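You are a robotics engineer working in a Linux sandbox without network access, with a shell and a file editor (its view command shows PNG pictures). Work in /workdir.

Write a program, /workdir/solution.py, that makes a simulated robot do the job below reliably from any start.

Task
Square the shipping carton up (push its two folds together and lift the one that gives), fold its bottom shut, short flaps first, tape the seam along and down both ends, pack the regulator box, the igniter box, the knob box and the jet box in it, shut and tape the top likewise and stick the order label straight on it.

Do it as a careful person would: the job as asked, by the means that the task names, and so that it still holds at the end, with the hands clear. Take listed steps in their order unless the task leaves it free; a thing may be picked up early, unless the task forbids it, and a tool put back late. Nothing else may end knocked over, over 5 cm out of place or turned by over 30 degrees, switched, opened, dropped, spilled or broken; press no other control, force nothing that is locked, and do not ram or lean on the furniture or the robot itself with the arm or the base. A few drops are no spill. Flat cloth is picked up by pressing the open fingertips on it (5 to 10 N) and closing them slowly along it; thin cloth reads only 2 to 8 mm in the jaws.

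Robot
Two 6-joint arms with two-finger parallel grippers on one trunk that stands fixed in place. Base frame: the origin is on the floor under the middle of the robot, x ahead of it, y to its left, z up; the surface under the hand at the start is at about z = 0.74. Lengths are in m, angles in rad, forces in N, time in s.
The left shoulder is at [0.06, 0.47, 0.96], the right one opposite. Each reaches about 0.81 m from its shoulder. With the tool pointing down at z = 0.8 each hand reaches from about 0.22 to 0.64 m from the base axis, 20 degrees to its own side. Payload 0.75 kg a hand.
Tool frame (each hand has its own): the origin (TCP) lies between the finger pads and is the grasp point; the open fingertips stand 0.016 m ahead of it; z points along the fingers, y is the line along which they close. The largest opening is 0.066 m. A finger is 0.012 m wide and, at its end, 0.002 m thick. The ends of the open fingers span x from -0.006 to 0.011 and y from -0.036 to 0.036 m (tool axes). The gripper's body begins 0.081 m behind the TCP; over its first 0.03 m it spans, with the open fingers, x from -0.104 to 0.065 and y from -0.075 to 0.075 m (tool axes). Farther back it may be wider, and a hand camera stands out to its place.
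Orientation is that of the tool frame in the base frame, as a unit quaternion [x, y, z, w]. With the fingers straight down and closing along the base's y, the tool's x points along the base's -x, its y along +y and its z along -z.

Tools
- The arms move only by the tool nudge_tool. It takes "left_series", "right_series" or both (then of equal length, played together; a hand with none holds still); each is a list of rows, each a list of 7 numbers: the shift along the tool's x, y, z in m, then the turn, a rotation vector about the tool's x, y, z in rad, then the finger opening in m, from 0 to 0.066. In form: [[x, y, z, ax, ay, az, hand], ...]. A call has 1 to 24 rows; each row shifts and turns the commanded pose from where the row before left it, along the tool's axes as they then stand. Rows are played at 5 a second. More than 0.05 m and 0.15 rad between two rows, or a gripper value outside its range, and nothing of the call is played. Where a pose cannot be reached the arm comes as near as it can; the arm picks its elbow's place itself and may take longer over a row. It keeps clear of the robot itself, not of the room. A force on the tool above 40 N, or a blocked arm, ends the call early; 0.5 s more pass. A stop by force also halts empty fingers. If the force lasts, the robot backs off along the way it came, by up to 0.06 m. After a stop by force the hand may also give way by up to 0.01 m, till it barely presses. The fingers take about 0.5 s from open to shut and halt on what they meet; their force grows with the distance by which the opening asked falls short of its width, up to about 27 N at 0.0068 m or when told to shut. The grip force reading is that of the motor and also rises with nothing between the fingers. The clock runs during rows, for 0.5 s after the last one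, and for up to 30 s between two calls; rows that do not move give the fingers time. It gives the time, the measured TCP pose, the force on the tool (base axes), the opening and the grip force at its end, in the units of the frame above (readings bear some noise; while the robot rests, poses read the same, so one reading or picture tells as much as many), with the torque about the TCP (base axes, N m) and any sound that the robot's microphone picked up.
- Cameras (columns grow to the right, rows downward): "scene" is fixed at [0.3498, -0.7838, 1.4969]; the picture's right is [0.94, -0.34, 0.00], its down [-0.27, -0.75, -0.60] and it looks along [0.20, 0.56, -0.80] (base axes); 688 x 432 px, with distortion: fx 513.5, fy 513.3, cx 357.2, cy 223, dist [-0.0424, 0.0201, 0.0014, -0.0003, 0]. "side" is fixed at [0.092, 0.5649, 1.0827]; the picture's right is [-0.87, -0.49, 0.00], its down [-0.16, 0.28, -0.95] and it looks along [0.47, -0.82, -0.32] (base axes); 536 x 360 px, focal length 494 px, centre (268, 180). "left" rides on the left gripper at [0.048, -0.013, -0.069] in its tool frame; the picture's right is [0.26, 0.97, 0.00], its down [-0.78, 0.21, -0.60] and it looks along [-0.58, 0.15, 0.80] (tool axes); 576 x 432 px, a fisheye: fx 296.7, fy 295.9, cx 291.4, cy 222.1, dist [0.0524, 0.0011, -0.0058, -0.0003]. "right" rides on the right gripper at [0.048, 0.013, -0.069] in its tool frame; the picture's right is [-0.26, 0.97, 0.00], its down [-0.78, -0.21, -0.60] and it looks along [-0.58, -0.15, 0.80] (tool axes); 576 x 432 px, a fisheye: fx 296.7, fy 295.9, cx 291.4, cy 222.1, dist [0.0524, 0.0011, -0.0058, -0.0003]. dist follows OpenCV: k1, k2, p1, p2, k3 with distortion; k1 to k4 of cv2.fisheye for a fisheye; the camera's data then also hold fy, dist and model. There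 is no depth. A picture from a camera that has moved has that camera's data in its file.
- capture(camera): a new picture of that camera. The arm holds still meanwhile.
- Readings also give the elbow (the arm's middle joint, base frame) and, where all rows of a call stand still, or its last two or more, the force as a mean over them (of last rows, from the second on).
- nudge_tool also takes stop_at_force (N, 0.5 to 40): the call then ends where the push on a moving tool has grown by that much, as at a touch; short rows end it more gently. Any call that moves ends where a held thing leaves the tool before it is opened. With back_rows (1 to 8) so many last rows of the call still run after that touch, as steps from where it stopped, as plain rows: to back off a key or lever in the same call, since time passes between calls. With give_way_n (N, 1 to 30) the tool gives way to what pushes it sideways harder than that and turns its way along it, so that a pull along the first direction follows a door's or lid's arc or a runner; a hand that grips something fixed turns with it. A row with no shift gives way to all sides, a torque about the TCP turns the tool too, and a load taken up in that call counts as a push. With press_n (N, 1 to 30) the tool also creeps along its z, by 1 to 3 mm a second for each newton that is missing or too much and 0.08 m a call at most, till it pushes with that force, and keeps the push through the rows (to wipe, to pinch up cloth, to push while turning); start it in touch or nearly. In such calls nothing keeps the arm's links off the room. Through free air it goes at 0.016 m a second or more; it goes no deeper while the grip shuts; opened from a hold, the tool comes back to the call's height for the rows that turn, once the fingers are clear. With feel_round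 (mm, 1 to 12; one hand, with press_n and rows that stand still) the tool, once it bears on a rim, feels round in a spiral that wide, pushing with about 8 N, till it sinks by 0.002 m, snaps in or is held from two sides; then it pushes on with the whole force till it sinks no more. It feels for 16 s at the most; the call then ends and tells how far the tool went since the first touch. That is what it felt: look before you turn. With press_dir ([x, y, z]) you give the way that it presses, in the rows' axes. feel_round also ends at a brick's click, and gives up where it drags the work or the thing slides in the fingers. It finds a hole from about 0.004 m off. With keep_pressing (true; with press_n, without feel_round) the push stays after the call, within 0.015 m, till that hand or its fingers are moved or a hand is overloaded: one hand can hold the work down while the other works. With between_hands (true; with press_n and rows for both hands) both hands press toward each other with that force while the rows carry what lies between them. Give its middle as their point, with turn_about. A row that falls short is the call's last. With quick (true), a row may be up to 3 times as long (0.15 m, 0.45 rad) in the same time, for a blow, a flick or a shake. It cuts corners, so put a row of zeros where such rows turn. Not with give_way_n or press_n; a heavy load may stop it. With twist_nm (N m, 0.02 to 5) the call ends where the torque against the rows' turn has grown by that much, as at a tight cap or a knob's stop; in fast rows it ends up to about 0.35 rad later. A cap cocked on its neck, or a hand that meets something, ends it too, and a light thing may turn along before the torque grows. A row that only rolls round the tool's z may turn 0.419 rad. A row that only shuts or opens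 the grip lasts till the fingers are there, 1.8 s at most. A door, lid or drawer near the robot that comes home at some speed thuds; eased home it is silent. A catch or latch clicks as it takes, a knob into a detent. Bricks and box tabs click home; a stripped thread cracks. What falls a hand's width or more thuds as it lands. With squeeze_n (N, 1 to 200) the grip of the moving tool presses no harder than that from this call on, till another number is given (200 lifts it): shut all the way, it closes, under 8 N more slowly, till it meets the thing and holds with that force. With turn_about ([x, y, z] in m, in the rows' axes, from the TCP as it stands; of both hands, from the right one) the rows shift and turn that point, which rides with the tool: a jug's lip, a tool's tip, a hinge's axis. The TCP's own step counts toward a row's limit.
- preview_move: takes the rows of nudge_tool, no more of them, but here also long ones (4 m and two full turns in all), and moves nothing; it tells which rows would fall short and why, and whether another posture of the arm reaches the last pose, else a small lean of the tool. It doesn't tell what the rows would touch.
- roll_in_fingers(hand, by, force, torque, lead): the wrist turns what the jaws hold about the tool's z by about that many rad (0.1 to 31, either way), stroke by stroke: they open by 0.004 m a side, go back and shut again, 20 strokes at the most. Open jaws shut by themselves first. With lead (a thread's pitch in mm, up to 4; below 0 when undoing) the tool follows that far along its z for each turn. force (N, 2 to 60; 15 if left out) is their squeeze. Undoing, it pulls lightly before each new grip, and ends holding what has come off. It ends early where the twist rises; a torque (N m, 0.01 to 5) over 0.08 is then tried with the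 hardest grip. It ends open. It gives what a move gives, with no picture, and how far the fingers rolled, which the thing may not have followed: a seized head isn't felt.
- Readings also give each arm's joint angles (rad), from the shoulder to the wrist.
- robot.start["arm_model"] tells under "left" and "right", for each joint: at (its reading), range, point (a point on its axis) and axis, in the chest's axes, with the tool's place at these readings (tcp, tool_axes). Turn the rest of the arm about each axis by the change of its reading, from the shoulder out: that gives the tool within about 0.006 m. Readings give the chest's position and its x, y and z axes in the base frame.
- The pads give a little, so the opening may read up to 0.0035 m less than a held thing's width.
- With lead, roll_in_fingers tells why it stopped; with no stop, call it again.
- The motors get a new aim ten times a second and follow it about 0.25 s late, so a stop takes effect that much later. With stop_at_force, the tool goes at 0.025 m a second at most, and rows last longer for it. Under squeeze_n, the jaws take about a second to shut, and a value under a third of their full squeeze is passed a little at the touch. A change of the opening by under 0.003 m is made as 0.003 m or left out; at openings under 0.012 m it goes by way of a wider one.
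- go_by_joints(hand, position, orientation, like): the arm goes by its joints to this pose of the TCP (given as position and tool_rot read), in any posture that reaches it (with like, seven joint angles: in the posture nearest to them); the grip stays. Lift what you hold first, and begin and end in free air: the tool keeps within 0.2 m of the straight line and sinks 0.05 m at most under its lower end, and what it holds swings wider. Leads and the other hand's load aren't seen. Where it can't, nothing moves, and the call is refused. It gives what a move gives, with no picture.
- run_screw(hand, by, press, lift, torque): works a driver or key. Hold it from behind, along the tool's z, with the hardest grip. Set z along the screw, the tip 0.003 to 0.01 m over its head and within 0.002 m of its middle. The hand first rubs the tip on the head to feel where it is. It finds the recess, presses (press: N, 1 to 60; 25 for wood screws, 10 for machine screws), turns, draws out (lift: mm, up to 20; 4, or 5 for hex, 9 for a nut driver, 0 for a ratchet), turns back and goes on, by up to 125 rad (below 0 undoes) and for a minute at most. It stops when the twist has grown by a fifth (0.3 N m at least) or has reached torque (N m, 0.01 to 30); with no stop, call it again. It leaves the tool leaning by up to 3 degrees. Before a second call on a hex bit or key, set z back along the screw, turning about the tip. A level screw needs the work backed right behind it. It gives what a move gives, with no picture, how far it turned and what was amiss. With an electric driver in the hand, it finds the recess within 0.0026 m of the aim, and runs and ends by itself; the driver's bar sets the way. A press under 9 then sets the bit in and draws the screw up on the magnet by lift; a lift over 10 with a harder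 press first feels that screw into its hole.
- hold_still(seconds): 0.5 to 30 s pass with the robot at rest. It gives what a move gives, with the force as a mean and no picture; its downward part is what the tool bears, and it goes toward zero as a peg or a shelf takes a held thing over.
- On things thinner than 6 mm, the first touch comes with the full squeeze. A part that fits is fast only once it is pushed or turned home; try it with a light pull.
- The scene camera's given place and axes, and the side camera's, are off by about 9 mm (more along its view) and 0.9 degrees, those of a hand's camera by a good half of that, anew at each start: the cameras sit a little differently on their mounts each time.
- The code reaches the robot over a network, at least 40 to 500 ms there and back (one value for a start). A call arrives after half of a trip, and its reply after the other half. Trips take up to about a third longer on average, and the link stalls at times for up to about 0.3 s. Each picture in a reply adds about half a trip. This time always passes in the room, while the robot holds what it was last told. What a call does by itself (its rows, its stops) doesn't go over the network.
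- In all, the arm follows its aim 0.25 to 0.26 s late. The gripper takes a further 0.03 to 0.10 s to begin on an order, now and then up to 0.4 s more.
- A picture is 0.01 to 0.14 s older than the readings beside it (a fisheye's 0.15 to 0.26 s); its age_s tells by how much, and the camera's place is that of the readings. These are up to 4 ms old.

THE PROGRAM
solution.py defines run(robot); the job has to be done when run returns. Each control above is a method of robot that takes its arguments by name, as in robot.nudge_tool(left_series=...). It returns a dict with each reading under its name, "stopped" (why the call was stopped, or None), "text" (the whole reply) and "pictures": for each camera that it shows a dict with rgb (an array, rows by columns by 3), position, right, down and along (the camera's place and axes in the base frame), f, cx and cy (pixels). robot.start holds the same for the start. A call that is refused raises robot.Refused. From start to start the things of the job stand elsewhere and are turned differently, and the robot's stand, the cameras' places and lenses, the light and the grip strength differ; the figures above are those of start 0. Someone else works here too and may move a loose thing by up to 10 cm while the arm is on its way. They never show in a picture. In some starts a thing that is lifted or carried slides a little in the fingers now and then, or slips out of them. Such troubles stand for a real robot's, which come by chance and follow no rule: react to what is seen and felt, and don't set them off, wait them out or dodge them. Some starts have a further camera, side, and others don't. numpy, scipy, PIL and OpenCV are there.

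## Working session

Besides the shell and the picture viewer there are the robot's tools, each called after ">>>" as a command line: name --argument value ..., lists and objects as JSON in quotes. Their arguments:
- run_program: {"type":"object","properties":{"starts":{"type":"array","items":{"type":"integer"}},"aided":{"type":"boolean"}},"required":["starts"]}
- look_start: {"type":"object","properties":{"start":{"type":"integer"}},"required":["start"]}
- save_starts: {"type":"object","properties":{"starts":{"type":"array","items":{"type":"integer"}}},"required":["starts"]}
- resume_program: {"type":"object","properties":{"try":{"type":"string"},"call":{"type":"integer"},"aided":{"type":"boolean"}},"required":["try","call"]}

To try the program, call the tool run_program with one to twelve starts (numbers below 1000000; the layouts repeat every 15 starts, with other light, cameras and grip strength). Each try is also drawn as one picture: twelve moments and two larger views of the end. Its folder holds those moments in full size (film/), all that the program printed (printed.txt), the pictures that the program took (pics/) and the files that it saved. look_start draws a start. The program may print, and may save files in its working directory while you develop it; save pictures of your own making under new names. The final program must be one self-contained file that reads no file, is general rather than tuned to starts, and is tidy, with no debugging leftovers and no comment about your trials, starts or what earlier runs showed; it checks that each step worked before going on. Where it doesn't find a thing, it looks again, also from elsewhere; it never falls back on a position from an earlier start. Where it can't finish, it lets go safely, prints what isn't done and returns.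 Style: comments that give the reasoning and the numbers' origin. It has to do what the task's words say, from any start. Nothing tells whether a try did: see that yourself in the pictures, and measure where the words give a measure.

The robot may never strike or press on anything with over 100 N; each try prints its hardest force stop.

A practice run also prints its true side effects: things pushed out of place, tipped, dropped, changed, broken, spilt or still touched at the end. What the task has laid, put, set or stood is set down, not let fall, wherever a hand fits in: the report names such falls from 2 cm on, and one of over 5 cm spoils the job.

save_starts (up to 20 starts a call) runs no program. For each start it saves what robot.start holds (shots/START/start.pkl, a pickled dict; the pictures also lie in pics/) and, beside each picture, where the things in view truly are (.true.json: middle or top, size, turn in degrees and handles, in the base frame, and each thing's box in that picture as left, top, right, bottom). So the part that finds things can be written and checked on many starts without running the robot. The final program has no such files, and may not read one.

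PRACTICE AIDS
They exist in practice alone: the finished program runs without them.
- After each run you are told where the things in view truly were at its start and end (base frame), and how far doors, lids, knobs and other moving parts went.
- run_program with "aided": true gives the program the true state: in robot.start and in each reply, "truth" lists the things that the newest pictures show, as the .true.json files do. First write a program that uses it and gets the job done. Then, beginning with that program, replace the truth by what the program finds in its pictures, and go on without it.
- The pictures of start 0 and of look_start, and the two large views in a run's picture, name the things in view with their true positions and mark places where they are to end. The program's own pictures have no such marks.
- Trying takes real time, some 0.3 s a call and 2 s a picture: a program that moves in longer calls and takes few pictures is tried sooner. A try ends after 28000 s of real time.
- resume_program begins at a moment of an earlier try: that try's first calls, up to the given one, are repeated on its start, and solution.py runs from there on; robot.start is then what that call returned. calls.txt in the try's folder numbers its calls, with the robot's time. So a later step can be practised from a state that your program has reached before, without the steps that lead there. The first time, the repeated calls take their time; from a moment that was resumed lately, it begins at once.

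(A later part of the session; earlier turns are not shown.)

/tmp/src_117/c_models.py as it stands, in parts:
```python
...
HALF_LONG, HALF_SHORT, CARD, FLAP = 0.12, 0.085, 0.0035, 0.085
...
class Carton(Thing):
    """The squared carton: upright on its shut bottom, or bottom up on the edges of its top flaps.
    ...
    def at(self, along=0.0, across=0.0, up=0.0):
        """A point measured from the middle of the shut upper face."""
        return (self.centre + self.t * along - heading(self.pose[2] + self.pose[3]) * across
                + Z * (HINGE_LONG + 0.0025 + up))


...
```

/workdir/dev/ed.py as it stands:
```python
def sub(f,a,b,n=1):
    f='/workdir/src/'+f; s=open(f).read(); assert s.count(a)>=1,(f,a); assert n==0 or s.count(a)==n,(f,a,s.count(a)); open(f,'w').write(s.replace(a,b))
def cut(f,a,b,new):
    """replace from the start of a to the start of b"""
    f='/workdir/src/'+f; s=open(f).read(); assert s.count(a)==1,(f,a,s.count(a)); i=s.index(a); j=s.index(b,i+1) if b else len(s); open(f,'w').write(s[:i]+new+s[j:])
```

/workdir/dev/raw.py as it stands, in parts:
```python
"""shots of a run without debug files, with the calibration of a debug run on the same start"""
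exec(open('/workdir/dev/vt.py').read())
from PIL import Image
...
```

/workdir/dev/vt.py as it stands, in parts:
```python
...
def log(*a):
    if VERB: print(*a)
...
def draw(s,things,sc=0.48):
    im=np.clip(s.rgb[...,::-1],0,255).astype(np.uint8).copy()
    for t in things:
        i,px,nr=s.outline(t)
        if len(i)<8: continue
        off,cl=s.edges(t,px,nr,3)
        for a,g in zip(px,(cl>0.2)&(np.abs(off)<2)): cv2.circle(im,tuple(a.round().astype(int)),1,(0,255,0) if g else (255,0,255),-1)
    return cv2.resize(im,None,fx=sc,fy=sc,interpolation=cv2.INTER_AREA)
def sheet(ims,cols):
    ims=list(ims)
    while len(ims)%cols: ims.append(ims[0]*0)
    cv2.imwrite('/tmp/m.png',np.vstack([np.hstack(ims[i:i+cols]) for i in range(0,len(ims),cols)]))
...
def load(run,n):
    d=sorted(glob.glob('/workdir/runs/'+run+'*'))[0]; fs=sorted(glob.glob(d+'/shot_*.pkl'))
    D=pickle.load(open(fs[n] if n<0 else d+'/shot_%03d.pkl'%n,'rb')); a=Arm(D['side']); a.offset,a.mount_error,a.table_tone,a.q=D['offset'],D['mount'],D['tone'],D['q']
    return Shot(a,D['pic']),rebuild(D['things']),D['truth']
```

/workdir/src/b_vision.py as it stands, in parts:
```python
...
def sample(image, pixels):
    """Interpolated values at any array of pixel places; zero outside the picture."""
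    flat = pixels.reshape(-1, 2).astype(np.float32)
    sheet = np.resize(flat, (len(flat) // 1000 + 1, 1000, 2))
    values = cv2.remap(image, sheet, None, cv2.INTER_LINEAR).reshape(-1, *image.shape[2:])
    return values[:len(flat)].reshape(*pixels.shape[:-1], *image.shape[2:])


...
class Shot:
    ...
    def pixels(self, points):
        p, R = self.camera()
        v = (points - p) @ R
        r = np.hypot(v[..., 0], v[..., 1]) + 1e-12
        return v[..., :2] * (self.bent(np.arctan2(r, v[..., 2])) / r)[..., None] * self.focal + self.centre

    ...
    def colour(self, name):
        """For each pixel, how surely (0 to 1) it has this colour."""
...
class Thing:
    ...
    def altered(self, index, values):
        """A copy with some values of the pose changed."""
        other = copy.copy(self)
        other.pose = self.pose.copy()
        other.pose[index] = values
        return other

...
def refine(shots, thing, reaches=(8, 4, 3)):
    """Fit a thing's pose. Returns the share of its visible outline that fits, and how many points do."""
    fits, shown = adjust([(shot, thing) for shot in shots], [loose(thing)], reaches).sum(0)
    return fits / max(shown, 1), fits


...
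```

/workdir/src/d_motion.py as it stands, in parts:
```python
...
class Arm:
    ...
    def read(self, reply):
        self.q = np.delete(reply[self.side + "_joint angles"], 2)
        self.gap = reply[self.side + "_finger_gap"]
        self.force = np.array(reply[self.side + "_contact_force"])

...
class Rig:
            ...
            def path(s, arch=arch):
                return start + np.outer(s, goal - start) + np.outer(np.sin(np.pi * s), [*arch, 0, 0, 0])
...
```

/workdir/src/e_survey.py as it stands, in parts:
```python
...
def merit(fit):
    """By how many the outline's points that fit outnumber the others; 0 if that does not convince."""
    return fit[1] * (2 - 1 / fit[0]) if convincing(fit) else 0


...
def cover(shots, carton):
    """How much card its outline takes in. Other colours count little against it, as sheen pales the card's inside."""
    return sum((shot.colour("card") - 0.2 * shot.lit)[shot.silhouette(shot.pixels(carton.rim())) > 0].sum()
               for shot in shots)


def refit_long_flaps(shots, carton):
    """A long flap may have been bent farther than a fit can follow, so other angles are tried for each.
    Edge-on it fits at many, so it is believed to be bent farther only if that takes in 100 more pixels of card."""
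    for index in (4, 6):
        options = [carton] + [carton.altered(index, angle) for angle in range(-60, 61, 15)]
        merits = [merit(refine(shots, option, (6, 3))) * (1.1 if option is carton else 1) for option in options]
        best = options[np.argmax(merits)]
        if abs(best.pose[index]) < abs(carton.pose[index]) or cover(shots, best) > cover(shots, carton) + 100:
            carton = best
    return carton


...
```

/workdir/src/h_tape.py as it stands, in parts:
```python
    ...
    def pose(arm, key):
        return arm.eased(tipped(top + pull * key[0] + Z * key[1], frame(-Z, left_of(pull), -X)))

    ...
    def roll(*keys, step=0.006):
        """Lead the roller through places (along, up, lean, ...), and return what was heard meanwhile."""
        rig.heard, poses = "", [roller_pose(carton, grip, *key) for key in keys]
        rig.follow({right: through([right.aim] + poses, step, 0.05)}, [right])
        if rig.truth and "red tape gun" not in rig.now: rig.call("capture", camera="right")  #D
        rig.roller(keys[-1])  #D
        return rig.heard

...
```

```bash
cd /workdir && cat > /tmp/v.py <<'E'
exec(open('/workdir/dev/vt.py').read())
S=[load('146_start1072',n) for n in (33,34)]
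shots=[s[0] for s in S]
c=Carton(False,(0.401,-0.109),89.5,87.3,(1.5,1.5,3.4,-2.3))
ims=[]
for a in (3.4,60):
    o=c.altered(6,a); f=refine(shots,o,(6,3)); print(a,o.pose.round(1),f,merit(f),cover(shots,o))
    ims+=[draw(s,[o],0.9) for s in shots]
ims+=[cv2.resize(np.repeat((s.colour('card')*255).astype(np.uint8)[...,None],3,-1),None,fx=.9,fy=.9) for s in shots]
for a in range(-60,61,15):
    o=c.altered(6,a); f=refine(shots,o,(6,3)); print(a,o.pose.round(1),np.round(f,2),round(merit(f)),round(cover(shots,o)))
sheet(ims,2)
E
python3 /tmp/v.py
```

```text
3.4 [ 0.4 -0.1 89.3 87.5  1.3  1.7  5.3 -2.2] (np.float64(0.7147147147147147), np.int64(238)) 143.00000000000003 62734.695
60 [ 0.4 -0.1 89.4 87.6  1.2  1.6 60.  -2.1] (np.float64(0.7300613496932515), np.int64(238)) 150.0 63096.945
-60 [  0.4  -0.1  89.4  87.8   0.6   1.7 -59.7  -2.3] [  0.61 189.  ] 70 58548
-45 [  0.4  -0.1  89.4  87.7   0.7   1.7 -44.8  -2.3] [  0.57 186.  ] 0 58809
-30 [  0.4  -0.1  89.3  87.7   0.7   1.7 -29.6  -2.3] [  0.58 181.  ] 0 60092
-15 [  0.4  -0.1  89.3  87.7   0.8   1.8 -11.5  -2.3] [  0.61 178.  ] 66 61908
0 [ 0.4 -0.1 89.2 87.6  1.3  1.8  1.2 -2.1] [  0.69 233.  ] 126 62683
15 [ 0.4 -0.1 89.3 87.5  1.2  1.6 15.7 -2.1] [  0.73 238.  ] 152 62861
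30 [ 0.4 -0.1 89.3 87.5  1.2  1.7 29.9 -2.1] [  0.74 239.  ] 154 63038
45 [ 0.4 -0.1 89.4 87.5  1.2  1.5 45.  -2.1] [  0.73 241.  ] 154 63095
60 [ 0.4 -0.1 89.4 87.6  1.2  1.6 60.  -2.1] [  0.73 238.  ] 150 63097
```

View /tmp/m.png

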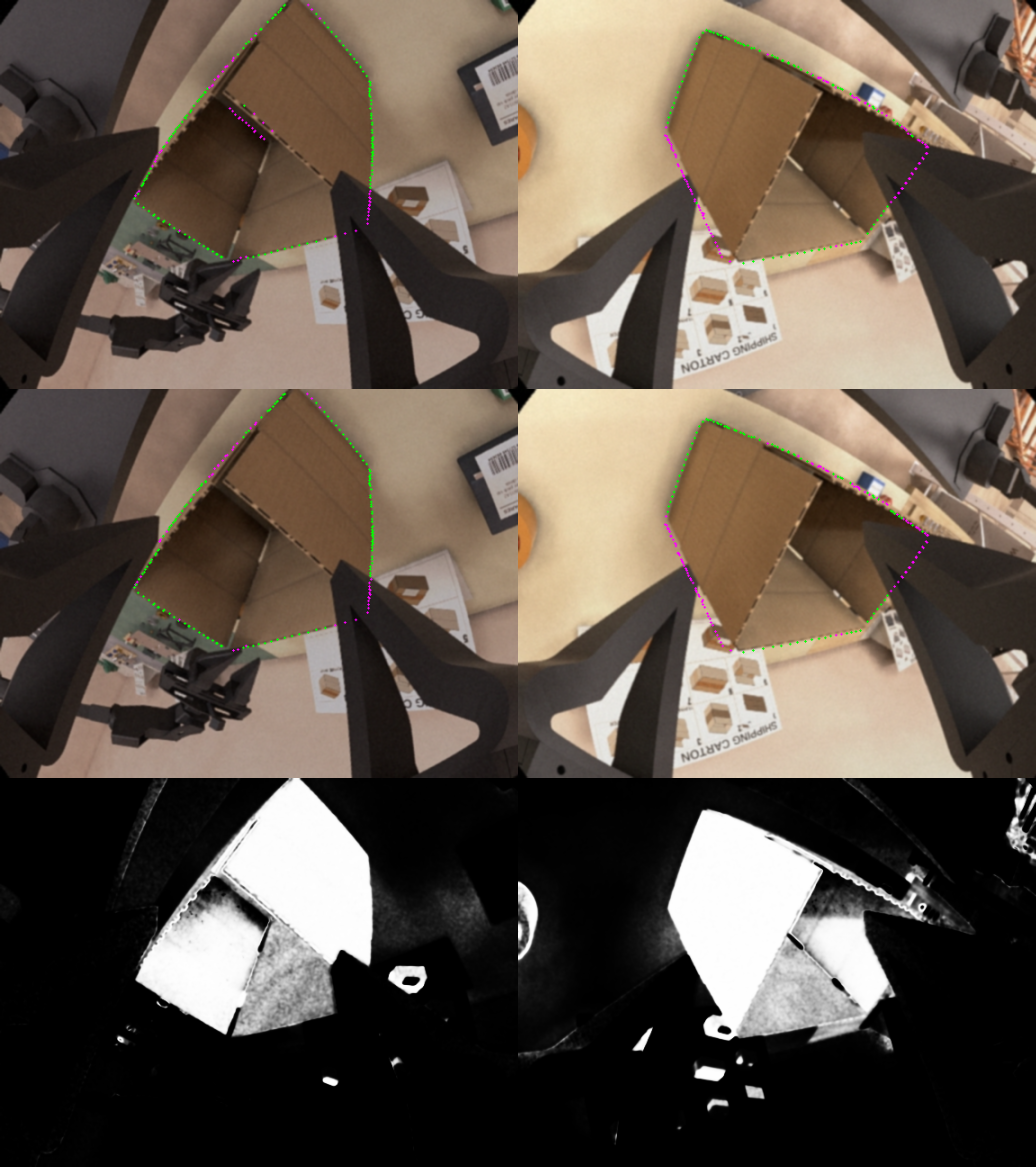

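```bash
cd /workdir && python3 - <<'E'
exec(open('/workdir/dev/ed.py').read())
sub('e_survey.py','''    Edge-on it fits at many, so it is believed to be bent farther only if that takes in 100 more pixels of card."""
    for index in (4, 6):
        options = [carton] + [carton.altered(index, angle) for angle in range(-60, 61, 15)]
''','''    Edge-on it fits at many, so it is believed to be bent farther only if that takes in 100 more pixels of card.
    Between standing short flaps an inward bend would not show on the outline, so there none is tried."""
    inward = 60 if carton.pose[[5, 7]].min() > 30 else 0
    for index in (4, 6):
        options = [carton] + [carton.altered(index, angle) for angle in range(-60, inward + 1, 15)]
''')
E
grep -n "0\.033\|0\.036" src/h_tape.py; cat src/h_tape.py
```

```text
118:    rig.grasp(arm, gun, 0.015, 0.036)
147:    rig.grasp(arm, gun, 0.015, 0.036)   # The handle is 20 by 29 mm.
193:    roll = tape_round(np.array([0.062, -0.036, 0]))[:, 50:70].mean(1) > 0.5   # its face, 80 mm above the roller
241:    if not right.postures([roller_pose(carton, grip, *key) for key in ((0.15, -0.008, 58), (0.112, -0.033, 66))]):
276:    tail = roll((along - 0.005, -0.033, 66))
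# ------------------------------------------------------------------- taping

SWING_SPOT = np.array([0.48, -0.53, 0])   # where the gun is turned round, clear of the carton and the table's edge
GUN_SPOT = np.array([0.5, -0.56, 10])     # place and heading at which a fallen gun is laid down anew
AIMING = (-0.11, 0.045, -14)              # where the roller is shown to the left camera

# The right hand on the gun's handle, close to the head, in the gun's axes. Its slant keeps
# it off the roll, and keeps the wrist from coming straight in the middle of the seam.
GUN_GRIP = np.array([-0.04, -0.016, -0.004]), frame([sin(36), 0, -cos(36)], -Y)


def gun_axes(carton, lean):
    """The gun hanging head down over the seam and leaning forward."""
    a, b = -Z * cos(lean) - carton.t * sin(lean), Z * sin(lean) - carton.t * cos(lean)
    return np.column_stack([a, b, np.cross(a, b)])


def roller_pose(carton, grip, along, up, lean, aside=0.0, heel=0.0):
    """The hand's pose that brings the gun's roller to a place on the seam."""
    G = turn(carton.t, heel) @ gun_axes(carton, lean)
    return carton.at(along, aside, up) + G @ (grip[0] - ROLLER), G @ grip[1]


def gun_way(place):
    """From the gun at rest to the gun hanging ready. It is stood on its head (193 mm from the grip) before
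    it is lifted, for its weight would twist it in the fingers. 8 mm of play keep the head from digging in."""
    def raised(point, pitch, course, up):
        height = TABLE + 0.193 * sin(pitch) + 0.025 * cos(pitch) + up
        return level(point, height), turn(Z, course) @ turn(Y, pitch) @ GUN_GRIP[1]

    start, last = level(place) + turn(Z, place[2]) @ GUN_GRIP[0], COURSE + 90
    lift = [raised(start + (SWING_SPOT - start) * s, 58 * s, place[2] + (30 - place[2]) * s, 0.008 * (s > 0))
            for s in np.linspace(0, 1, 11)]
    swing = [raised(SWING_SPOT, np.interp(a, (110, last), (58, 90)), a, np.interp(a, (30, 50), (0.008, 0.06)))
             for a in np.linspace(30, last, 16)]
    return lift, swing


def find_gun(rig):
    """Look at the gun from above, until it is seen where it was expected. If it has slipped
    from the hand, it may lie anywhere on the right of the table, any way up."""
    gun, shots = rig.things["tape gun"], []
    for eye, target, roll in VIEWS["right"]:
        if gun:
            eye, target = gun.handle(-0.02) + [-0.07, 0, 0.3], gun.handle(-0.02)
        shots.append(rig.view(rig.right, np.array(eye), level(target, TABLE), roll * (len(shots) > 0)))
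        guesses = [Gun(lie, swing=180) for lie in GUN_RESTS]
        merits = [merit(find(shots, guess, (0.2, 0.8, -0.85, -0.15))) for guess in guesses]
        expected, gun = gun, guesses[np.argmax(merits)] if max(merits) else None
        log("   gun search", np.round(merits), gun and gun.pose, rig.now.get("red tape gun"))  #D
        if (gun and expected and gun.roll == expected.roll
                and np.linalg.norm(gun.handle(-0.09) - expected.handle(-0.09)) < 0.04):
            rig.things["tape gun"] = gun
            return gun
    raise Trouble("the tape gun is not to be seen")


def tipping_ways(gun):
    """Ways to tip a gun that stands on edge onto its side, best hub up. Beyond 25 degrees it goes by itself."""
    ahead, start = gun.axes[:, 0], gun.handle(-0.09)
    for lean, sense, jaw in product((0, 15, -15, 30, -30), (1, -1), (1, -1)):
        R = frame(ahead * sin(lean) - Z * cos(lean), left_of(ahead) * jaw)
        edge = level(start, TABLE) - left_of(ahead) * sense * 0.018
        poses = [(edge + M @ (start - edge), M @ R) for M in (turn(ahead, sense * tip) for tip in (0, 15, 30, 45))]
        yield abs(lean) / 60 + 0.3 * (sense * gun.roll > 0), poses


def laying_ways(gun):
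    """Ways to bring a gun that lies on either side to GUN_SPOT.

    Held by the end of its handle, 0.27 from the head, it swings in the jaws until it hangs.
    Lowered with its head dragging, it lies down to whichever side the hand leads it."""
    ahead, out = gun.axes[:, 0], heading(GUN_SPOT[2])
    start, end = gun.handle(-0.12), Gun().altered(..., GUN_SPOT).handle(-0.12)
    least = wrap(GUN_SPOT[2] + gun.roll - gun.pose[2])
    swings = least, least - np.copysign(360, least)
    # Outward and upward from the grip's last place, and the hand's lean, which first swings the head outward.
    down = ((0.1, 0.28, -15), (0.2, 0.28, 30), (0.14, 0.255, 30), (0.06, 0.228, 25),
            (0, 0.19, 20), (-0.015, 0.137, 15), (0, 0, 0))
    for lean, run, jaw, swing in product((0, 15, -15, 30, -30), (0.1, 0.2, 0), (1, -1), swings):
        def axes(lean, swing=0, jaw=jaw):
            return turn(Z, swing) @ frame(ahead * sin(lean) - Z * cos(lean), left_of(ahead) * jaw)

        top, over = start + ahead * run + Z * 0.28, end + out * 0.1 + Z * 0.28
        poses = [(start, axes(lean)), (start + Z * 0.14, axes(lean))]
        poses += [(top + (over - top) * s, axes(lean * (1 - s), swing * s)) for s in np.linspace(0, 1, 7)]
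        poses += [(end + out * along + Z * up, axes(slant * cos(gun.roll), swing)) for along, up, slant in down]
        yield abs(lean) / 60 + abs(run - 0.1) + abs(swing) / 360, poses


def drag_gun(rig, gun):
    """Pull a fallen gun into the open, with the fingertips pressed on the far side of its roll."""
    arm, pull = rig.right, level(SWING_SPOT - gun.handle(-0.06))
    top = gun.centre + gun.axes @ gun.lie @ HUB - unit(pull) * 0.022 + Z * (0.025 + 0.025 * abs(sin(gun.roll)))

    def pose(arm, key):
        return arm.eased(tipped(top + pull * key[0] + Z * key[1], frame(-Z, left_of(pull), -X)))

    keys = (0, 0.015), (0, -0.03), (0.8, -0.02), (0.8, 0.07)
    hover(rig, [arm], pose, keys, 0)
    rig.follow({arm: through([pose(arm, key) for key in keys], 0.007)}, [arm])
    log("   lay drag", rig.now.get("red tape gun"))  #D
    gun.pose[:2] += 0.8 * pull[:2]


def lay_gun(rig, gun):
    """Bring a fallen gun a step nearer to lying hub up at GUN_SPOT."""
    arm, others, on_edge = rig.right, rig.faces(gun)[1:], abs(gun.roll) == 90
    ways = tipping_ways(gun) if on_edge else laying_ways(gun)
    options = [(cost, [offset(poses[0], Z * 0.12)] + poses, poses) for cost, poses in ways
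               if clearance(np.vstack([hand_balls(pose, 0.05) for pose in poses]), others) > 0.005]
    try:
        poses = rig.approach(arm, options, 0.05)
    except Trouble:
        return drag_gun(rig, gun)
    rig.go({arm: offset(poses[0], Z * 0.05)}, exact=True)
    rig.go({arm: poses[0]}, 0.01, exact=True)
    rig.grasp(arm, gun, 0.015, 0.036)
    rig.follow({arm: through(poses, 0.01, 0.08)}, [arm])
    rig.release(arm, 0.05)
    rig.go({arm: offset(arm.aim, Z * 0.02, 0.1)})
    log("   lay", rig.now.get("red tape gun"))  #D
    if not on_edge:
        rig.things["tape gun"] = Gun().altered(..., GUN_SPOT)


def fetch_gun(rig):
    """Take the gun and let it hang ready over SWING_SPOT.
    For that it has to lie hub up, pointing away from the robot and clear of the carton."""
    arm = rig.right
    for _ in range(6):
        gun = find_gun(rig)
        lift, swing = gun_way(gun.pose)
        poses = [offset(lift[0], Z * 0.12)] + lift + swing + [roller_pose(rig.things["carton"], GUN_GRIP, *AIMING)]
        lies_well = gun.roll == 0 and abs(gun.pose[2] - 15) < 35 and gun.pose[1] < -0.38
        if lies_well and arm.postures(through(poses, 0.03, 0.15)):
            break
        lay_gun(rig, gun)
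    else:
        raise Trouble("the tape gun cannot be laid ready")
    rig.approach(arm, [(0, poses, None)], 0.05)
    gun.swing = 20   # From this near, only the round hub may show.
    confirm(rig, arm, gun)
    lift, swing = gun_way(gun.pose)
    rig.go({arm: offset(lift[0], Z * 0.05)}, exact=True)
    rig.go({arm: lift[0]}, 0.01, exact=True)
    rig.grasp(arm, gun, 0.015, 0.036)   # The handle is 20 by 29 mm.
    if rig.gun_home is None:
        rig.gun_home = gun.pose.copy()
    rig.follow({arm: through(lift, 0.012, 0.06)}, [arm])
    rig.follow({arm: through(swing, 0.02, 0.1)})


def stow_gun(rig):
    """Lay the gun back where it was first taken from."""
    arm = rig.right
    lift, swing = gun_way(rig.gun_home)
    rig.go({arm: (level(swing[-1][0], arm.aim[0][2]), swing[-1][1])}, 0.03)
    rig.follow({arm: through([arm.aim] + swing[::-1], 0.02, 0.1)})
    rig.follow({arm: through(lift[::-1], 0.012, 0.06)}, [arm])
    rig.release(arm, 0.05)
    rig.things["tape gun"].pose = rig.gun_home.copy()
    rig.go({arm: offset(arm.aim, Z * 0.08, 0.05)})


def gun_at_home(rig):
    """Whether the gun lies as it was found, well within the 5 cm and 30 degrees that the task allows."""
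    gun = find_gun(rig)
    miss = gun.pose - rig.gun_home
    log("gun home", miss)  #D
    return gun.roll == 0 and np.linalg.norm(miss[:2]) < 0.035 and abs(wrap(miss[2])) < 20


def return_gun(rig):
    if not gun_at_home(rig):
        fetch_gun(rig)
        stow_gun(rig)


def gun_miss(shot, carton, along, up, lean):
    """From a picture taken along the seam: how far the roller lies beside the seam and above
    the place that it was sent to, and by what angle (rad) the gun hangs over to that side."""
    steps = np.arange(-90, 91)[:, None, None] * 0.001

    def tape_round(spot):
        middle = carton.at(along, 0, up) + gun_axes(carton, lean) @ (spot - ROLLER)
        return sample(shot.colour("tape"), shot.pixels(middle + steps * carton.v + steps[30:-30].swapaxes(0, 1) * Z))

    # The tape round the roller is 48 mm wide, with other colours beside it and below.
    band = np.pad(np.ones((49, 15), np.float32), ((6, 6), (16, 0)))
    match = cv2.matchTemplate(tape_round(ROLLER - Y * 0.008), band, cv2.TM_CCOEFF_NORMED)
    i, j = np.unravel_index(match.argmax(), match.shape)
    roll = tape_round(np.array([0.062, -0.036, 0]))[:, 50:70].mean(1) > 0.5   # its face, 80 mm above the roller
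    if match.max() < 0.5 or not 30 < roll.sum() < 65:
        raise Trouble("the gun is not over the seam")
    # The seam is the one dark line on the top: it dips by 0.17 or more, the edge of an old strip by under 0.1.
    top = carton.at(along + 0.045) + steps[65:116] * carton.v + steps[70:111].swapaxes(0, 1) * carton.t
    bright = sample(shot.tone, shot.pixels(top))[..., 2].mean(1)
    dip = (bright[:-10] + bright[10:]) / 2 - bright[5:-5]
    seam = dip.argmax() - 20 if dip.max() > 0.125 else -3   # From this slant it shows 3 mm off the middle, on average.
    log("   roller", i - 60, j - 32, "seam", seam, "tilt", np.degrees((i + 30 - np.flatnonzero(roll).mean()) / 80).round(1), match.max().round(2), roll.sum(), dip.max().round(2))  #D
    return (i - 60 - seam) * 0.001, (j - 32) * 0.001, (i + 30 - np.flatnonzero(roll).mean()) / 80


def aim_gun(rig):
    """The gun turns and slides in the fingers, and its tape takes only within 15 mm of the seam and about 5 degrees
    of straight. So the camera of the hand that holds the flaps measures it. Returns the true grip."""
    carton, (left, right), grip = rig.things["carton"], rig.arms, GUN_GRIP
    rig.go({right: (level(right.aim[0], roller_pose(carton, grip, *AIMING)[0][2]), right.aim[1])})
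    for _ in range(4):
        rig.go({right: roller_pose(carton, grip, *AIMING)}, exact=True)
        aside, up, tilt = gun_miss(rig.look(left), carton, *AIMING)
        M = rot(-Y * tilt)
        grip = ROLLER + M @ (grip[0] - ROLLER + X * up + Z * aside), M @ grip[1]
        rig.held = grip; rig.state()  #D
        if np.hypot(aside, up) < 0.006 and abs(tilt) < 0.04:
            break
    return grip


def run_tape(rig, grip):
    """One stroke: up the far end wall, along the seam and down the near end wall, where the blade cuts.
    The left hand holds the flaps until the tape does, and then keeps the carton from sliding.
    Tape that takes is heard to rip off the roll. Returns whether it was laid in one piece."""
    carton, (left, right) = rig.things["carton"], rig.arms

    def roll(*keys, step=0.006):
        """Lead the roller through places (along, up, lean, ...), and return what was heard meanwhile."""
        rig.heard, poses = "", [roller_pose(carton, grip, *key) for key in keys]
        rig.follow({right: through([right.aim] + poses, step, 0.05)}, [right])
        if rig.truth and "red tape gun" not in rig.now: rig.call("capture", camera="right")  #D
        rig.roller(keys[-1])  #D
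        return rig.heard

    def steady(across, up):
        """The left fingertips on the top, with the hand leaning out of the gun's way."""
        away = carton.t * cos(63) + carton.v * sin(63)
        return tipped(carton.at(0, across, up), frame(-Z - away, left_of(away), Z))

    # Broken off at the near corner, the stroke would leave the gun tied to the carton.
    if not right.postures([roller_pose(carton, grip, *key) for key in ((0.15, -0.008, 58), (0.112, -0.033, 66))]):
        raise Trouble("the seam's end is out of reach")
    roll((-0.15, 0.03, -22), step=0.012)
    rig.go({right: roller_pose(carton, grip, -0.15, -0.038, -26)}, 0.012, exact=True)
    # The roller meets an end wall 0.1355 from the middle. Pressed there, it sags by 0.8 of what it is aimed beyond.
    for along in (-0.104, -0.094, -0.084):
        sag = 0.8 * (along + 0.127)
        far = roll((along, sag - 0.048, -26))
        if "rip" in far:
            break
    far += roll((along + 0.003, sag - 0.006, -26))
    # Pressed on the top, the hand gives way by 7 mm and 2.5 degrees toward the far side.
    give = -0.007, 2.5
    # The roller passes the corners in the air: pressed over them, it would twist the gun in the fingers.
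    top = roll((-0.142, 0, -24), (-0.136, 0.022, -18), (-0.107, 0.022, -10), (-0.107, -0.003, -8, *give))
    # The tape takes once the arm is sprung by about 10 mm. What is missing of that is added for the rest of the seam.
    depth = -0.003 - np.clip(0.01 - right.pose[0][2] + right.aim[0][2], 0, 0.004)
    top += roll((-0.05, depth, 2, *give))
    if "rip" not in far or "snap" in top:
        raise Trouble("the tape has not taken")
    rig.shift({left: Z * 0.065})
    left.grip = 0
    rig.go({left: steady(0.062, 0.02)}, exact=True)
    rig.go({left: steady(0.062, -0.026)}, 0.006, [left])
    top += roll((0.02, depth, 8, *give))
    top += roll((0.116, depth, 18, *give))
    top += roll((0.122, 0.022, 22), (0.146, 0.016, 42), (0.15, -0.008, 58))
    rig.go({left: steady(0.012, -0.028)}, 0.01, [left])   # In line with the push, so that the carton does not turn.
    # Pressed on the wall, the gun sags in the jaws by up to 15 degrees, and its blade would cut at a lean of 45.
    near = ""
    for along in np.arange(0.112, 0.085, -0.006):
        near += roll((along, 0.6 * (0.114 - along), 66), step=0.004)
        if along < 0.107 and "rip" in near:
            break
    near += roll((along - 0.005, -0.008, 66))
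    tail = roll((along - 0.005, -0.033, 66))
    # Swung back upright, the gun brings its blade into the tape.
    roll((0.14, -0.042, 48), (0.155, -0.046, 20), (0.165, -0.046, 8))
    roll((0.24, -0.046, 8))
    log("stroke", *[h.replace("heard:", "") + " |" for h in (far, top, near, tail)], round(along, 3), round(right.gap, 4))  #D
    return "rip" in near + tail and "snap" not in top + near


def ready_gun(rig):
    """Fetch and aim the gun. If it slips, the left hand goes on holding the flaps while it is taken up again."""
    pressing = rig.left.aim
    for _ in range(2):
        try:
            fetch_gun(rig)
            # A stop of one hand lets the other go slack too, and the roller would catch on flaps that have risen.
            rig.go({rig.left: pressing}, 0.005, [rig.left])
            rig.save("gun")  #D
            return aim_gun(rig)
        except Trouble as trouble:
            if rig.right.held:
                raise
            print(f"Mishap with the tape gun: {trouble}")
            log("MISHAP gun", trouble)  #D
            rig.back_off(rig.right)
    raise Trouble("the tape gun is not in the hand")


def seal(rig):
    """Fold the long flaps and tape them. Whatever happens meanwhile, the gun goes back to its place."""
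    (left, right), rig.strip_whole = rig.arms, False
    carton = realign(rig)
    fold_long_flaps(rig)
    before = carton.centre
    locate([rig.view(right, carton.at(-0.24, -0.1, 0.24), carton.centre)], carton)
    if np.linalg.norm(carton.centre - before) > 0.025:
        raise Trouble("the carton has slid from under the hand")
    rig.shift({left: -Z * 0.012}, touching=[left])
    try:
        rig.strip_whole = run_tape(rig, ready_gun(rig))
    finally:
        if right.held:   # The gun rises clear of flaps that may spring up. Much higher, the arm would not reach.
            clear = roller_pose(carton, GUN_GRIP, 0, 0.075, 0)[0][2]
            rig.shift({right: Z * min(clear - right.aim[0][2], 0.12) - carton.v * 0.05})
        rig.shift({left: Z * 0.1 + carton.v * 0.05})
        rig.rest(left)
        if right.held:
            stow_gun(rig)


def tape_along(shots, line, across):
    """The share of a line's points that are taped. Glare changes the tape's colour, so it is told by being unlike
    the card on both sides: bare card differs by under 0.02, tape in one shot or another by over 0.08."""
    # Three lines on the card to one side, three on the tape (which is 48 mm wide) and three to the other side.
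    offsets = np.array([-0.054, -0.048, -0.042, -0.011, 0.006, 0.011, 0.042, 0.048, 0.054])
    unlike = []
    for shot in shots:
        tone = sample(shot.tone, shot.pixels(line + offsets[:, None, None] * across))
        one, middle, other = tone[..., :2].reshape(3, 3, -1, 2).mean(1)
        unlike.append(np.linalg.norm([one - middle, other - middle], axis=-1).min(0) * (tone[..., 2].min(0) > -1.8))
    return (np.max(unlike, axis=0) > 0.045).mean()


def sealed(rig):
    """Whether one strip of tape is seen along the whole seam and 30 mm or more down both end walls."""
    carton = rig.things["carton"]
    carton, shots = examine(rig, carton.altered(slice(4, 8), 90), carton.altered(slice(4, 8), (50, 90, 50, 90)))
    shares = [tape_along(shots, np.linspace(carton.at(-0.116), carton.at(0.116)), carton.v)]
    for arm in rig.arms:
        shot = rig.view(arm, carton.at(0.27 * arm.sign, -0.02, 0.11), carton.at(0.1 * arm.sign))
        ends = [carton.at((HALF_LONG + CARD) * arm.sign, 0, up) for up in (-0.01, -0.03)]
        shares.append(tape_along([shot], np.linspace(*ends), carton.v))
    log("taped", np.round(shares, 2), rig.strip_whole)  #D
    return rig.strip_whole and min(shares) > 0.7
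```

```bash
cd /workdir && dev/sum 146; dev/sum 142; grep -h -i "shares\|share" runs/14[26]*/log.txt | head -70
```

```text
== runs/146_start1059
[6 from 5@210] stroke rip rip | rip rip, rip, rip rip, rip rip, rip, rip | rip rip | | 0.1 0.0221
[6 from 5@210] taped [1 1 1] True
[10 from 9@342] MISHAP stopped in row 10 (left hand): the held thing left the tool; the commanded pose is now the measured one
[10 from 9@342] AGAIN pack the regulator box
[16 from 15@537] stroke rip rip | rip rip, rip, rip rip, rip rip, rip, rip rip | rip rip | snap, rip | 0.106 0.0231
[16 from 15@537] taped [1 1 1] True
[17 from 16@629] askew 0.757984701780174
== runs/146_start1068
[2 from 1@116] MISHAP the fold does not give
[2 from 1@116] AGAIN square the carton
[6 from 5@245] stroke rip rip | rip rip, rip, rip rip, rip rip, rip, rip | rip rip | rip | 0.106 0.0219
[6 from 5@245] taped [1 1 1] True
[16 from 15@548] stroke rip rip | rip rip, rip, rip rip, rip rip, rip, rip | rip rip | rip, snap, rip | 0.106 0.0221
[16 from 15@548] taped [1 1 1] True
[17 from 16@640] askew 0.03260313557220229
== runs/146_start1069
[6 from 5@169] stroke rip rip | rip, rip, rip rip, rip rip, rip, rip | rip | | 0.106 0.0218
[6 from 5@169] taped [1 0.7 1] True
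[6 from 5@169] AGAIN shut and tape the bottom
[6 from 5@169] stroke rip rip | rip, rip, rip rip, rip rip, rip, rip | rip | rip | 0.106 0.0218
[6 from 5@169] taped [1 1 1] True
[16 from 15@555] stroke rip rip | rip, rip, rip rip, rip rip, rip, rip | rip rip | | 0.106 0.0218
[16 from 15@555] taped [1 1 1] True
[17 from 16@645] askew 0.5295639681114892
== runs/146_start1070
[6 from 5@230] stroke rip rip | rip, rip, rip rip, rip rip, rip, rip | rip rip | rip | 0.106 0.0217
[6 from 5@230] taped [1 1 1] True
[10 from 9@357] MISHAP stopped in row 11 (left hand): the held thing left the tool; the commanded pose is now the measured one
[10 from 9@357] AGAIN pack the regulator box
[16 from 15@557] stroke rip rip | rip, rip, rip rip, rip rip, rip, rip, rip | rip rip | rip, snap, rip | 0.106 0.0217
[16 from 15@557] taped [1 1 1] True
[17 from 16@648] askew 0.8028035542374425
== runs/146_start1071
[1 from 0@47] MISHAP the knob box was not gripped
[1 from 0@47] AGAIN make room
[6 from 5@209] stroke rip rip, rip | rip, rip, rip rip, rip rip, rip, rip | rip rip | rip | 0.106 0.0225
[6 from 5@209] taped [1 1 1] True
[16 from 15@495] stroke rip rip | rip, rip, rip rip, rip rip, rip, rip | rip rip rip | rip, snap, rip | 0.106 0.022
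[16 from 15@495] taped [1 1 1] True
[17 from 16@590] askew 0.25497885126563347
== runs/146_start1072
[4 from 3@167] MISHAP the right hand cannot reach
[4 from 3@167] AGAIN place it for taping
[4 from 3@167] MISHAP the right hand cannot reach
[4 from 3@167] AGAIN place it for taping
[4 from 3@167] MISHAP the right hand cannot reach
[4 from 3@167] AGAIN place it for taping
[4 from 3@167] MISHAP the right hand cannot reach
[4 from 3@167] AGAIN place it for taping
[4 from 3@167] MISHAP the right hand cannot reach
[4 from 3@167] AGAIN place it for taping
[4 from 3@167] MISHAP the right hand cannot reach
[4 from 3@167] AGAIN place it for taping
[4 from 3@167] MISHAP the right hand cannot reach
[4 from 3@167] AGAIN place it for taping
[4 from 3@167] MISHAP the right hand cannot reach
[4 from 3@167] AGAIN place it for taping
[4 from 3@167] TROUBLE it did not work in 8 attempts
== runs/146_start1073
[6 from 5@183] stroke rip rip | rip rip, rip, rip rip, rip rip, rip, rip | rip rip | rip | 0.106 0.0218
[6 from 5@183] taped [1 1 1] True
[16 from 15@475] stroke rip rip | rip rip, rip, rip rip, rip rip, rip, rip | rip rip | rip | 0.106 0.0218
[16 from 15@475] taped [1 1 1] True
[17 from 16@565] askew 0.34189534586687387
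== runs/146_start1074
[6 from 5@210] stroke rip rip | rip rip, rip rip, rip rip, rip, rip, rip rip | rip rip | | 0.106 0.0226
[6 from 5@210] taped [1 1 1] True
[16 from 15@502] stroke rip rip | rip, rip, rip rip, rip rip, rip, rip | rip rip | snap, rip | 0.106 0.0229
[16 from 15@502] taped [1 1 1] True
[17 from 16@600] askew 0.4381724629905932
== runs/146_start1075
[1 from 0@47] MISHAP stopped in row 7 (left hand): the held thing left the tool; the commanded pose is now the measured one
[1 from 0@47] AGAIN make room
[6 from 5@245] stroke rip rip | rip, rip rip, rip rip, rip, rip | rip | rip | 0.106 0.0219
[6 from 5@245] taped [1 1 1] True
[16 from 15@572] stroke rip rip, rip | rip, rip, rip rip, rip rip, rip, rip | rip rip | rip | 0.106 0.0219
[16 from 15@572] taped [1 1 1] True
[17 from 16@666] askew 0.0713331669888646
== runs/146_start1076
[6 from 5@230] stroke rip rip | rip rip, rip, rip rip, rip rip, rip, rip | rip | rip | 0.106 0.0221
[6 from 5@230] taped [1 1 1] True
[16 from 15@519] stroke rip rip | rip rip, rip, rip rip, rip rip, rip, rip, rip | rip rip | snap, rip | 0.106 0.0221
[16 from 15@519] taped [1 1 1] True
[17 from 16@614] askew 0.013303981960120836
== runs/146_start1077
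[6 from 5@209] stroke rip rip | rip rip, rip, rip rip, rip rip, rip, rip | rip rip | rip | 0.106 0.0218
[6 from 5@209] taped [1 1 1] True
[16 from 15@520] stroke rip rip | rip, rip, rip rip, rip rip, rip, rip | rip rip | rip | 0.106 0.0218
[16 from 15@520] taped [1 1 1] True
[17 from 16@613] askew 1.5120187872629458
== runs/146_start1078
[1 from 0@47] MISHAP the igniter box is not where it was
[1 from 0@47] MISHAP the igniter box is not to be seen
[1 from 0@47] NO CHAIN [('left', array([1.047, 0.545, 0.827, 0.168, 2.133, -0.026]), array([0.252, 0.091, 1.063]), array([0.252, 0.091, 1.068]))
[1 from 0@47] AGAIN make room
[1 from 0@47] MISHAP the igniter box is not to be seen
[1 from 0@47] AGAIN make room
[1 from 0@47] MISHAP the igniter box is not to be seen
[1 from 0@47] NO CHAIN [('left', array([1.044, 0.539, 0.836, 0.162, 2.124, -0.03]), array([0.253, 0.092, 1.067]), array([0.253, 0.092, 1.067]))]
[1 from 0@47] AGAIN make room
[1 from 0@47] MISHAP the igniter box is not to be seen
[1 from 0@47] NO CHAIN [('left', array([1.045, 0.543, 0.829, 0.161, 2.131, -0.024]), array([0.253, 0.092, 1.063]), array([0.253, 0.092, 1.069]))
[1 from 0@47] AGAIN make room
[1 from 0@47] MISHAP the igniter box is not to be seen
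[1 from 0@47] NO CHAIN [('left', array([1.049, 0.55 , 0.82 , 0.162, 2.135, -0.023]), array([0.252, 0.09 , 1.067]), array([0.252, 0.09 , 1.067]))
[1 from 0@47] AGAIN make room
[1 from 0@47] MISHAP the igniter box is not to be seen
[1 from 0@47] NO CHAIN [('left', array([1.045, 0.56 , 0.799, 0.162, 2.152, -0.023]), array([0.254, 0.091, 1.064]), array([0.253, 0.09 , 1.07]))]
[1 from 0@47] AGAIN make room
[1 from 0@47] MISHAP the igniter box is not to be seen
[1 from 0@47] NO CHAIN [('left', array([1.04 , 0.545, 0.824, 0.169, 2.135, -0.026]), array([0.254, 0.092, 1.064]), array([0.254, 0.092, 1.069]))
[1 from 0@47] AGAIN make room
[1 from 0@47] MISHAP the igniter box is not to be seen
[1 from 0@47] NO CHAIN [('left', array([1.045, 0.543, 0.834, 0.164, 2.124, -0.028]), array([0.253, 0.091, 1.062]), array([0.253, 0.091, 1.067]))
[1 from 0@47] AGAIN make room
[1 from 0@47] TROUBLE it did not work in 8 attempts
== runs/142_start1058
[6 from 5@184] stroke rip, rip | rip, rip, rip rip, rip rip, rip, rip | rip rip | | 0.106 0.0221
[6 from 5@184] taped [1 1 1] True
[16 from 15@473] stroke rip | rip rip, rip rip, rip rip, rip, rip | rip rip | snap, rip | 0.106 0.0223
[16 from 15@473] taped [1 1 1] True
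[17 from 16@566] askew 0.5905154295006696
== runs/142_start1059
[1 from 0@47] MISHAP the regulator box was not gripped
[1 from 0@47] AGAIN make room
[6 from 5@234] stroke rip | rip rip, rip, rip rip, rip, rip rip, rip, rip | rip rip | | 0.1 0.0223
[6 from 5@234] taped [1 1 1] True
[16 from 15@526] stroke rip, rip | rip rip, rip, rip rip rip, rip, rip, rip | snap, rip rip | snap, rip | 0.106 0.0223
[16 from 15@526] taped [0.96 0.62 1] False
[16 from 15@526] AGAIN shut and tape the top
[16 from 15@526] stroke rip | rip rip, rip rip, rip, rip rip, rip, rip, rip | rip rip | snap, rip | 0.106 0.0221
[16 from 15@526] taped [1 1 1] True
[17 from 16@696] askew 0.39008239044827064
== runs/142_start1060
[1 from 0@47] MISHAP the jet box is not where it was
[1 from 0@47] AGAIN make room
[6 from 5@237] stroke rip | rip rip, rip, rip rip, rip rip, rip, rip, rip | rip rip | | 0.106 0.022
[6 from 5@237] taped [1 1 1] True
[16 from 15@531] stroke rip | rip rip, rip rip, rip rip, rip, rip | rip rip | snap, rip | 0.106 0.0224
[16 from 15@531] taped [1 1 1] True
[17 from 16@628] askew 0.5984499065404236
== runs/142_start1061
[1 from 0@47] MISHAP the igniter box was not gripped
[1 from 0@47] AGAIN make room
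[6 from 5@252] stroke rip | rip rip, rip, rip rip, rip rip, rip, rip rip | rip rip | | 0.106 0.0222
[6 from 5@252] taped [1 1 1] True
[16 from 15@547] stroke rip | rip rip, rip, rip rip, rip rip, rip | rip rip | snap, rip | 0.106 0.0221
[16 from 15@547] taped [1 1 1] True
[17 from 16@640] askew 1.1267955245484131
== runs/142_start1062
[6 from 5@209] MISHAP the tape has not taken
[6 from 5@209] taped [0.38 0 1] False
[6 from 5@209] AGAIN shut and tape the bottom
[6 from 5@209] stroke rip, rip | rip, rip, rip rip, rip rip, rip, rip | rip | rip | 0.106 0.022
[6 from 5@209] taped [1 1 1] True
[16 from 15@590] stroke rip | rip rip, rip rip, rip rip, rip, rip | rip rip | snap, rip | 0.106 0.022
[16 from 15@590] taped [1 1 1] True
[17 from 16@686] askew 1.686256103825741
== runs/142_start1063
[6 from 5@194] stroke rip | rip rip, rip, rip rip, rip rip, rip | rip rip | rip | 0.106 0.0221
[6 from 5@194] taped [1 1 1] True
[12 from 11@379] MISHAP the knob box was not gripped
[12 from 11@379] AGAIN pack the knob box
[16 from 15@515] stroke rip | rip rip, rip, rip rip, rip rip, rip | rip | rip, snap, rip | 0.106 0.0223
[16 from 15@515] taped [1 1 1] True
[17 from 16@611] askew 1.435780293678306
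== runs/142_start1064
[1 from 0@47] MISHAP the jet box was not gripped
[1 from 0@47] AGAIN make room
[6 from 5@242] stroke rip, rip | rip rip, rip, rip rip, rip rip, rip, rip, rip | rip | rip | 0.106 0.0218
[6 from 5@242] taped [1 1 1] True
[16 from 15@529] stroke rip | rip rip, rip, rip rip, rip rip, rip rip | rip | rip, snap, rip | 0.106 0.0218
[16 from 15@529] taped [1 1 1] True
[17 from 16@620] askew 0.3495623052263568
== runs/142_start1065
[1 from 0@47] MISHAP the knob box was not gripped
[1 from 0@47] AGAIN make room
[6 from 5@289] stroke rip | rip rip, rip, rip rip, rip rip, rip, rip | rip rip | | 0.106 0.0218
[6 from 5@289] taped [1 1 1] True
[16 from 15@579] stroke rip | rip rip, rip, rip rip, rip rip, rip, rip | rip rip | snap, rip | 0.106 0.0218
[16 from 15@579] taped [1 1 1] True
[17 from 16@676] askew 0.03804699907078657
== runs/142_start1066
[6 from 5@205] stroke rip | rip, rip, rip rip, rip rip, rip, rip, rip | rip rip | rip | 0.106 0.0222
[6 from 5@205] taped [1 1 1] True
[16 from 15@524] stroke rip | rip, rip, rip rip, rip rip, rip, rip | rip rip | rip, snap, rip | 0.106 0.0224
[16 from 15@524] taped [1 1 1] True
[17 from 16@619] askew 0.10663310707187179
== runs/142_start1067
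[6 from 5@209] stroke rip | rip rip, rip, rip rip, rip rip, rip, rip | rip rip rip | rip | 0.106 0.022
[6 from 5@209] taped [1 1 1] True
[16 from 15@500] stroke rip | rip rip, rip, rip rip, rip, rip rip, rip, rip | rip | rip, snap, rip | 0.106 0.022
[16 from 15@500] taped [1 1 1] True
[17 from 16@588] askew 0.4277150932985876
```

```bash
cd /workdir && ls dev; cat > /tmp/tails.py <<'E'
exec(open('/workdir/dev/vt.py').read())
import re
ims=[]
for d in sorted(glob.glob('/workdir/runs/%s_*'%sys.argv[1])):
    run=os.path.basename(d); shots=[]; step=0
    for l in open(d+'/log.txt'):
        if l.startswith('STEP'): step=int(l.split()[1])
        if l.startswith('shot'): shots.append(int(l.split()[1]))
        if l.startswith('taped'):
            row=[]
            for n,sg in zip(shots[-2:],(1,-1)):
                s,things,T=load(run,n); c=things['carton']
                P=np.array([[c.at((HALF_LONG+CARD)*sg,a,u) for a in np.arange(-0.04,0.04,0.001)] for u in np.arange(0,-0.09,-0.001)])
                im=np.clip(sample(s.rgb,s.pixels(P))[...,::-1]*1.3,0,255).astype(np.uint8).copy()
                for k in (30,50): im[k,:6]=255; im[k,-6:]=255
                row.append(im)
            im=np.hstack(row); im=np.vstack([np.zeros((14,im.shape[1],3),np.uint8),im]); cv2.putText(im,f'{run[-4:]} {step}',(2,11),0,0.4,(255,255,255)); ims.append(np.pad(im,((0,0),(0,8),(0,0))))
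sheet(ims,7)
E
python3 /tmp/tails.py 146
```

```text
L.py
all.py
ar.py
aside.py
build
cal1.pkl
cal1.py
cal2.py
cal3.py
cal4.py
cal5.py
cam0.py
cfg
crop
drop1.py
e1.py
e10.py
e11.py
e12.py
e13.py
e14.py
e15.py
e16.py
e17.py
e18.py
e19.py
e2.py
e20.py
e21.py
e22.py
e23.py
e24.py
e25.py
e26.py
e27.py
e28.py
e29.py
e3.py
e30.py
e31.py
e32.py
e33.py
e34.py
e3b.py
e3c.py
e4.py
e5.py
e6.py
e7.py
e8.py
e9.py
ed.py
edges.json
final_114.py
final_117.py
final_128.py
fl.py
fl2.py
fl3.py
gl
gla.py
gm1.py
gs.py
gun0.py
ih.py
lg
lib0.py
lib1.py
map1.py
mc.py
mc2.py
mc3.py
mk
mk2.py
mock.py
mont.py
pk1.py
pk2.py
pm
press.py
raw.py
s1.py
scan.py
sf.py
ss.py
steps0.py
stow0.py
strip
sum
sv.py
sv1.py
sv2.py
sw.py
top.py
tp.py
tr.py
truths.pk
vis0.py
vt.py
x1.py
x2.py
```

View /tmp/m.png

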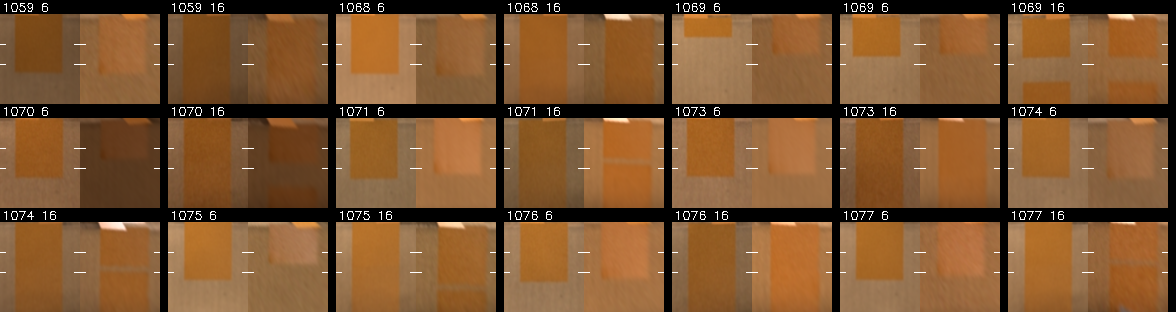

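```bash
cd /workdir && python3 - <<'E'
exec(open('/workdir/dev/ed.py').read())
sub('h_tape.py','(0.112, -0.033, 66)','(0.112, -0.037, 66)')
sub('h_tape.py','roll((along - 0.005, -0.033, 66))','roll((along - 0.005, -0.037, 66))')
sub('h_tape.py','for up in (-0.01, -0.03)]','for up in (-0.016, -0.036)]')
E
dev/cfg None 99
```

```text
(no output)
```

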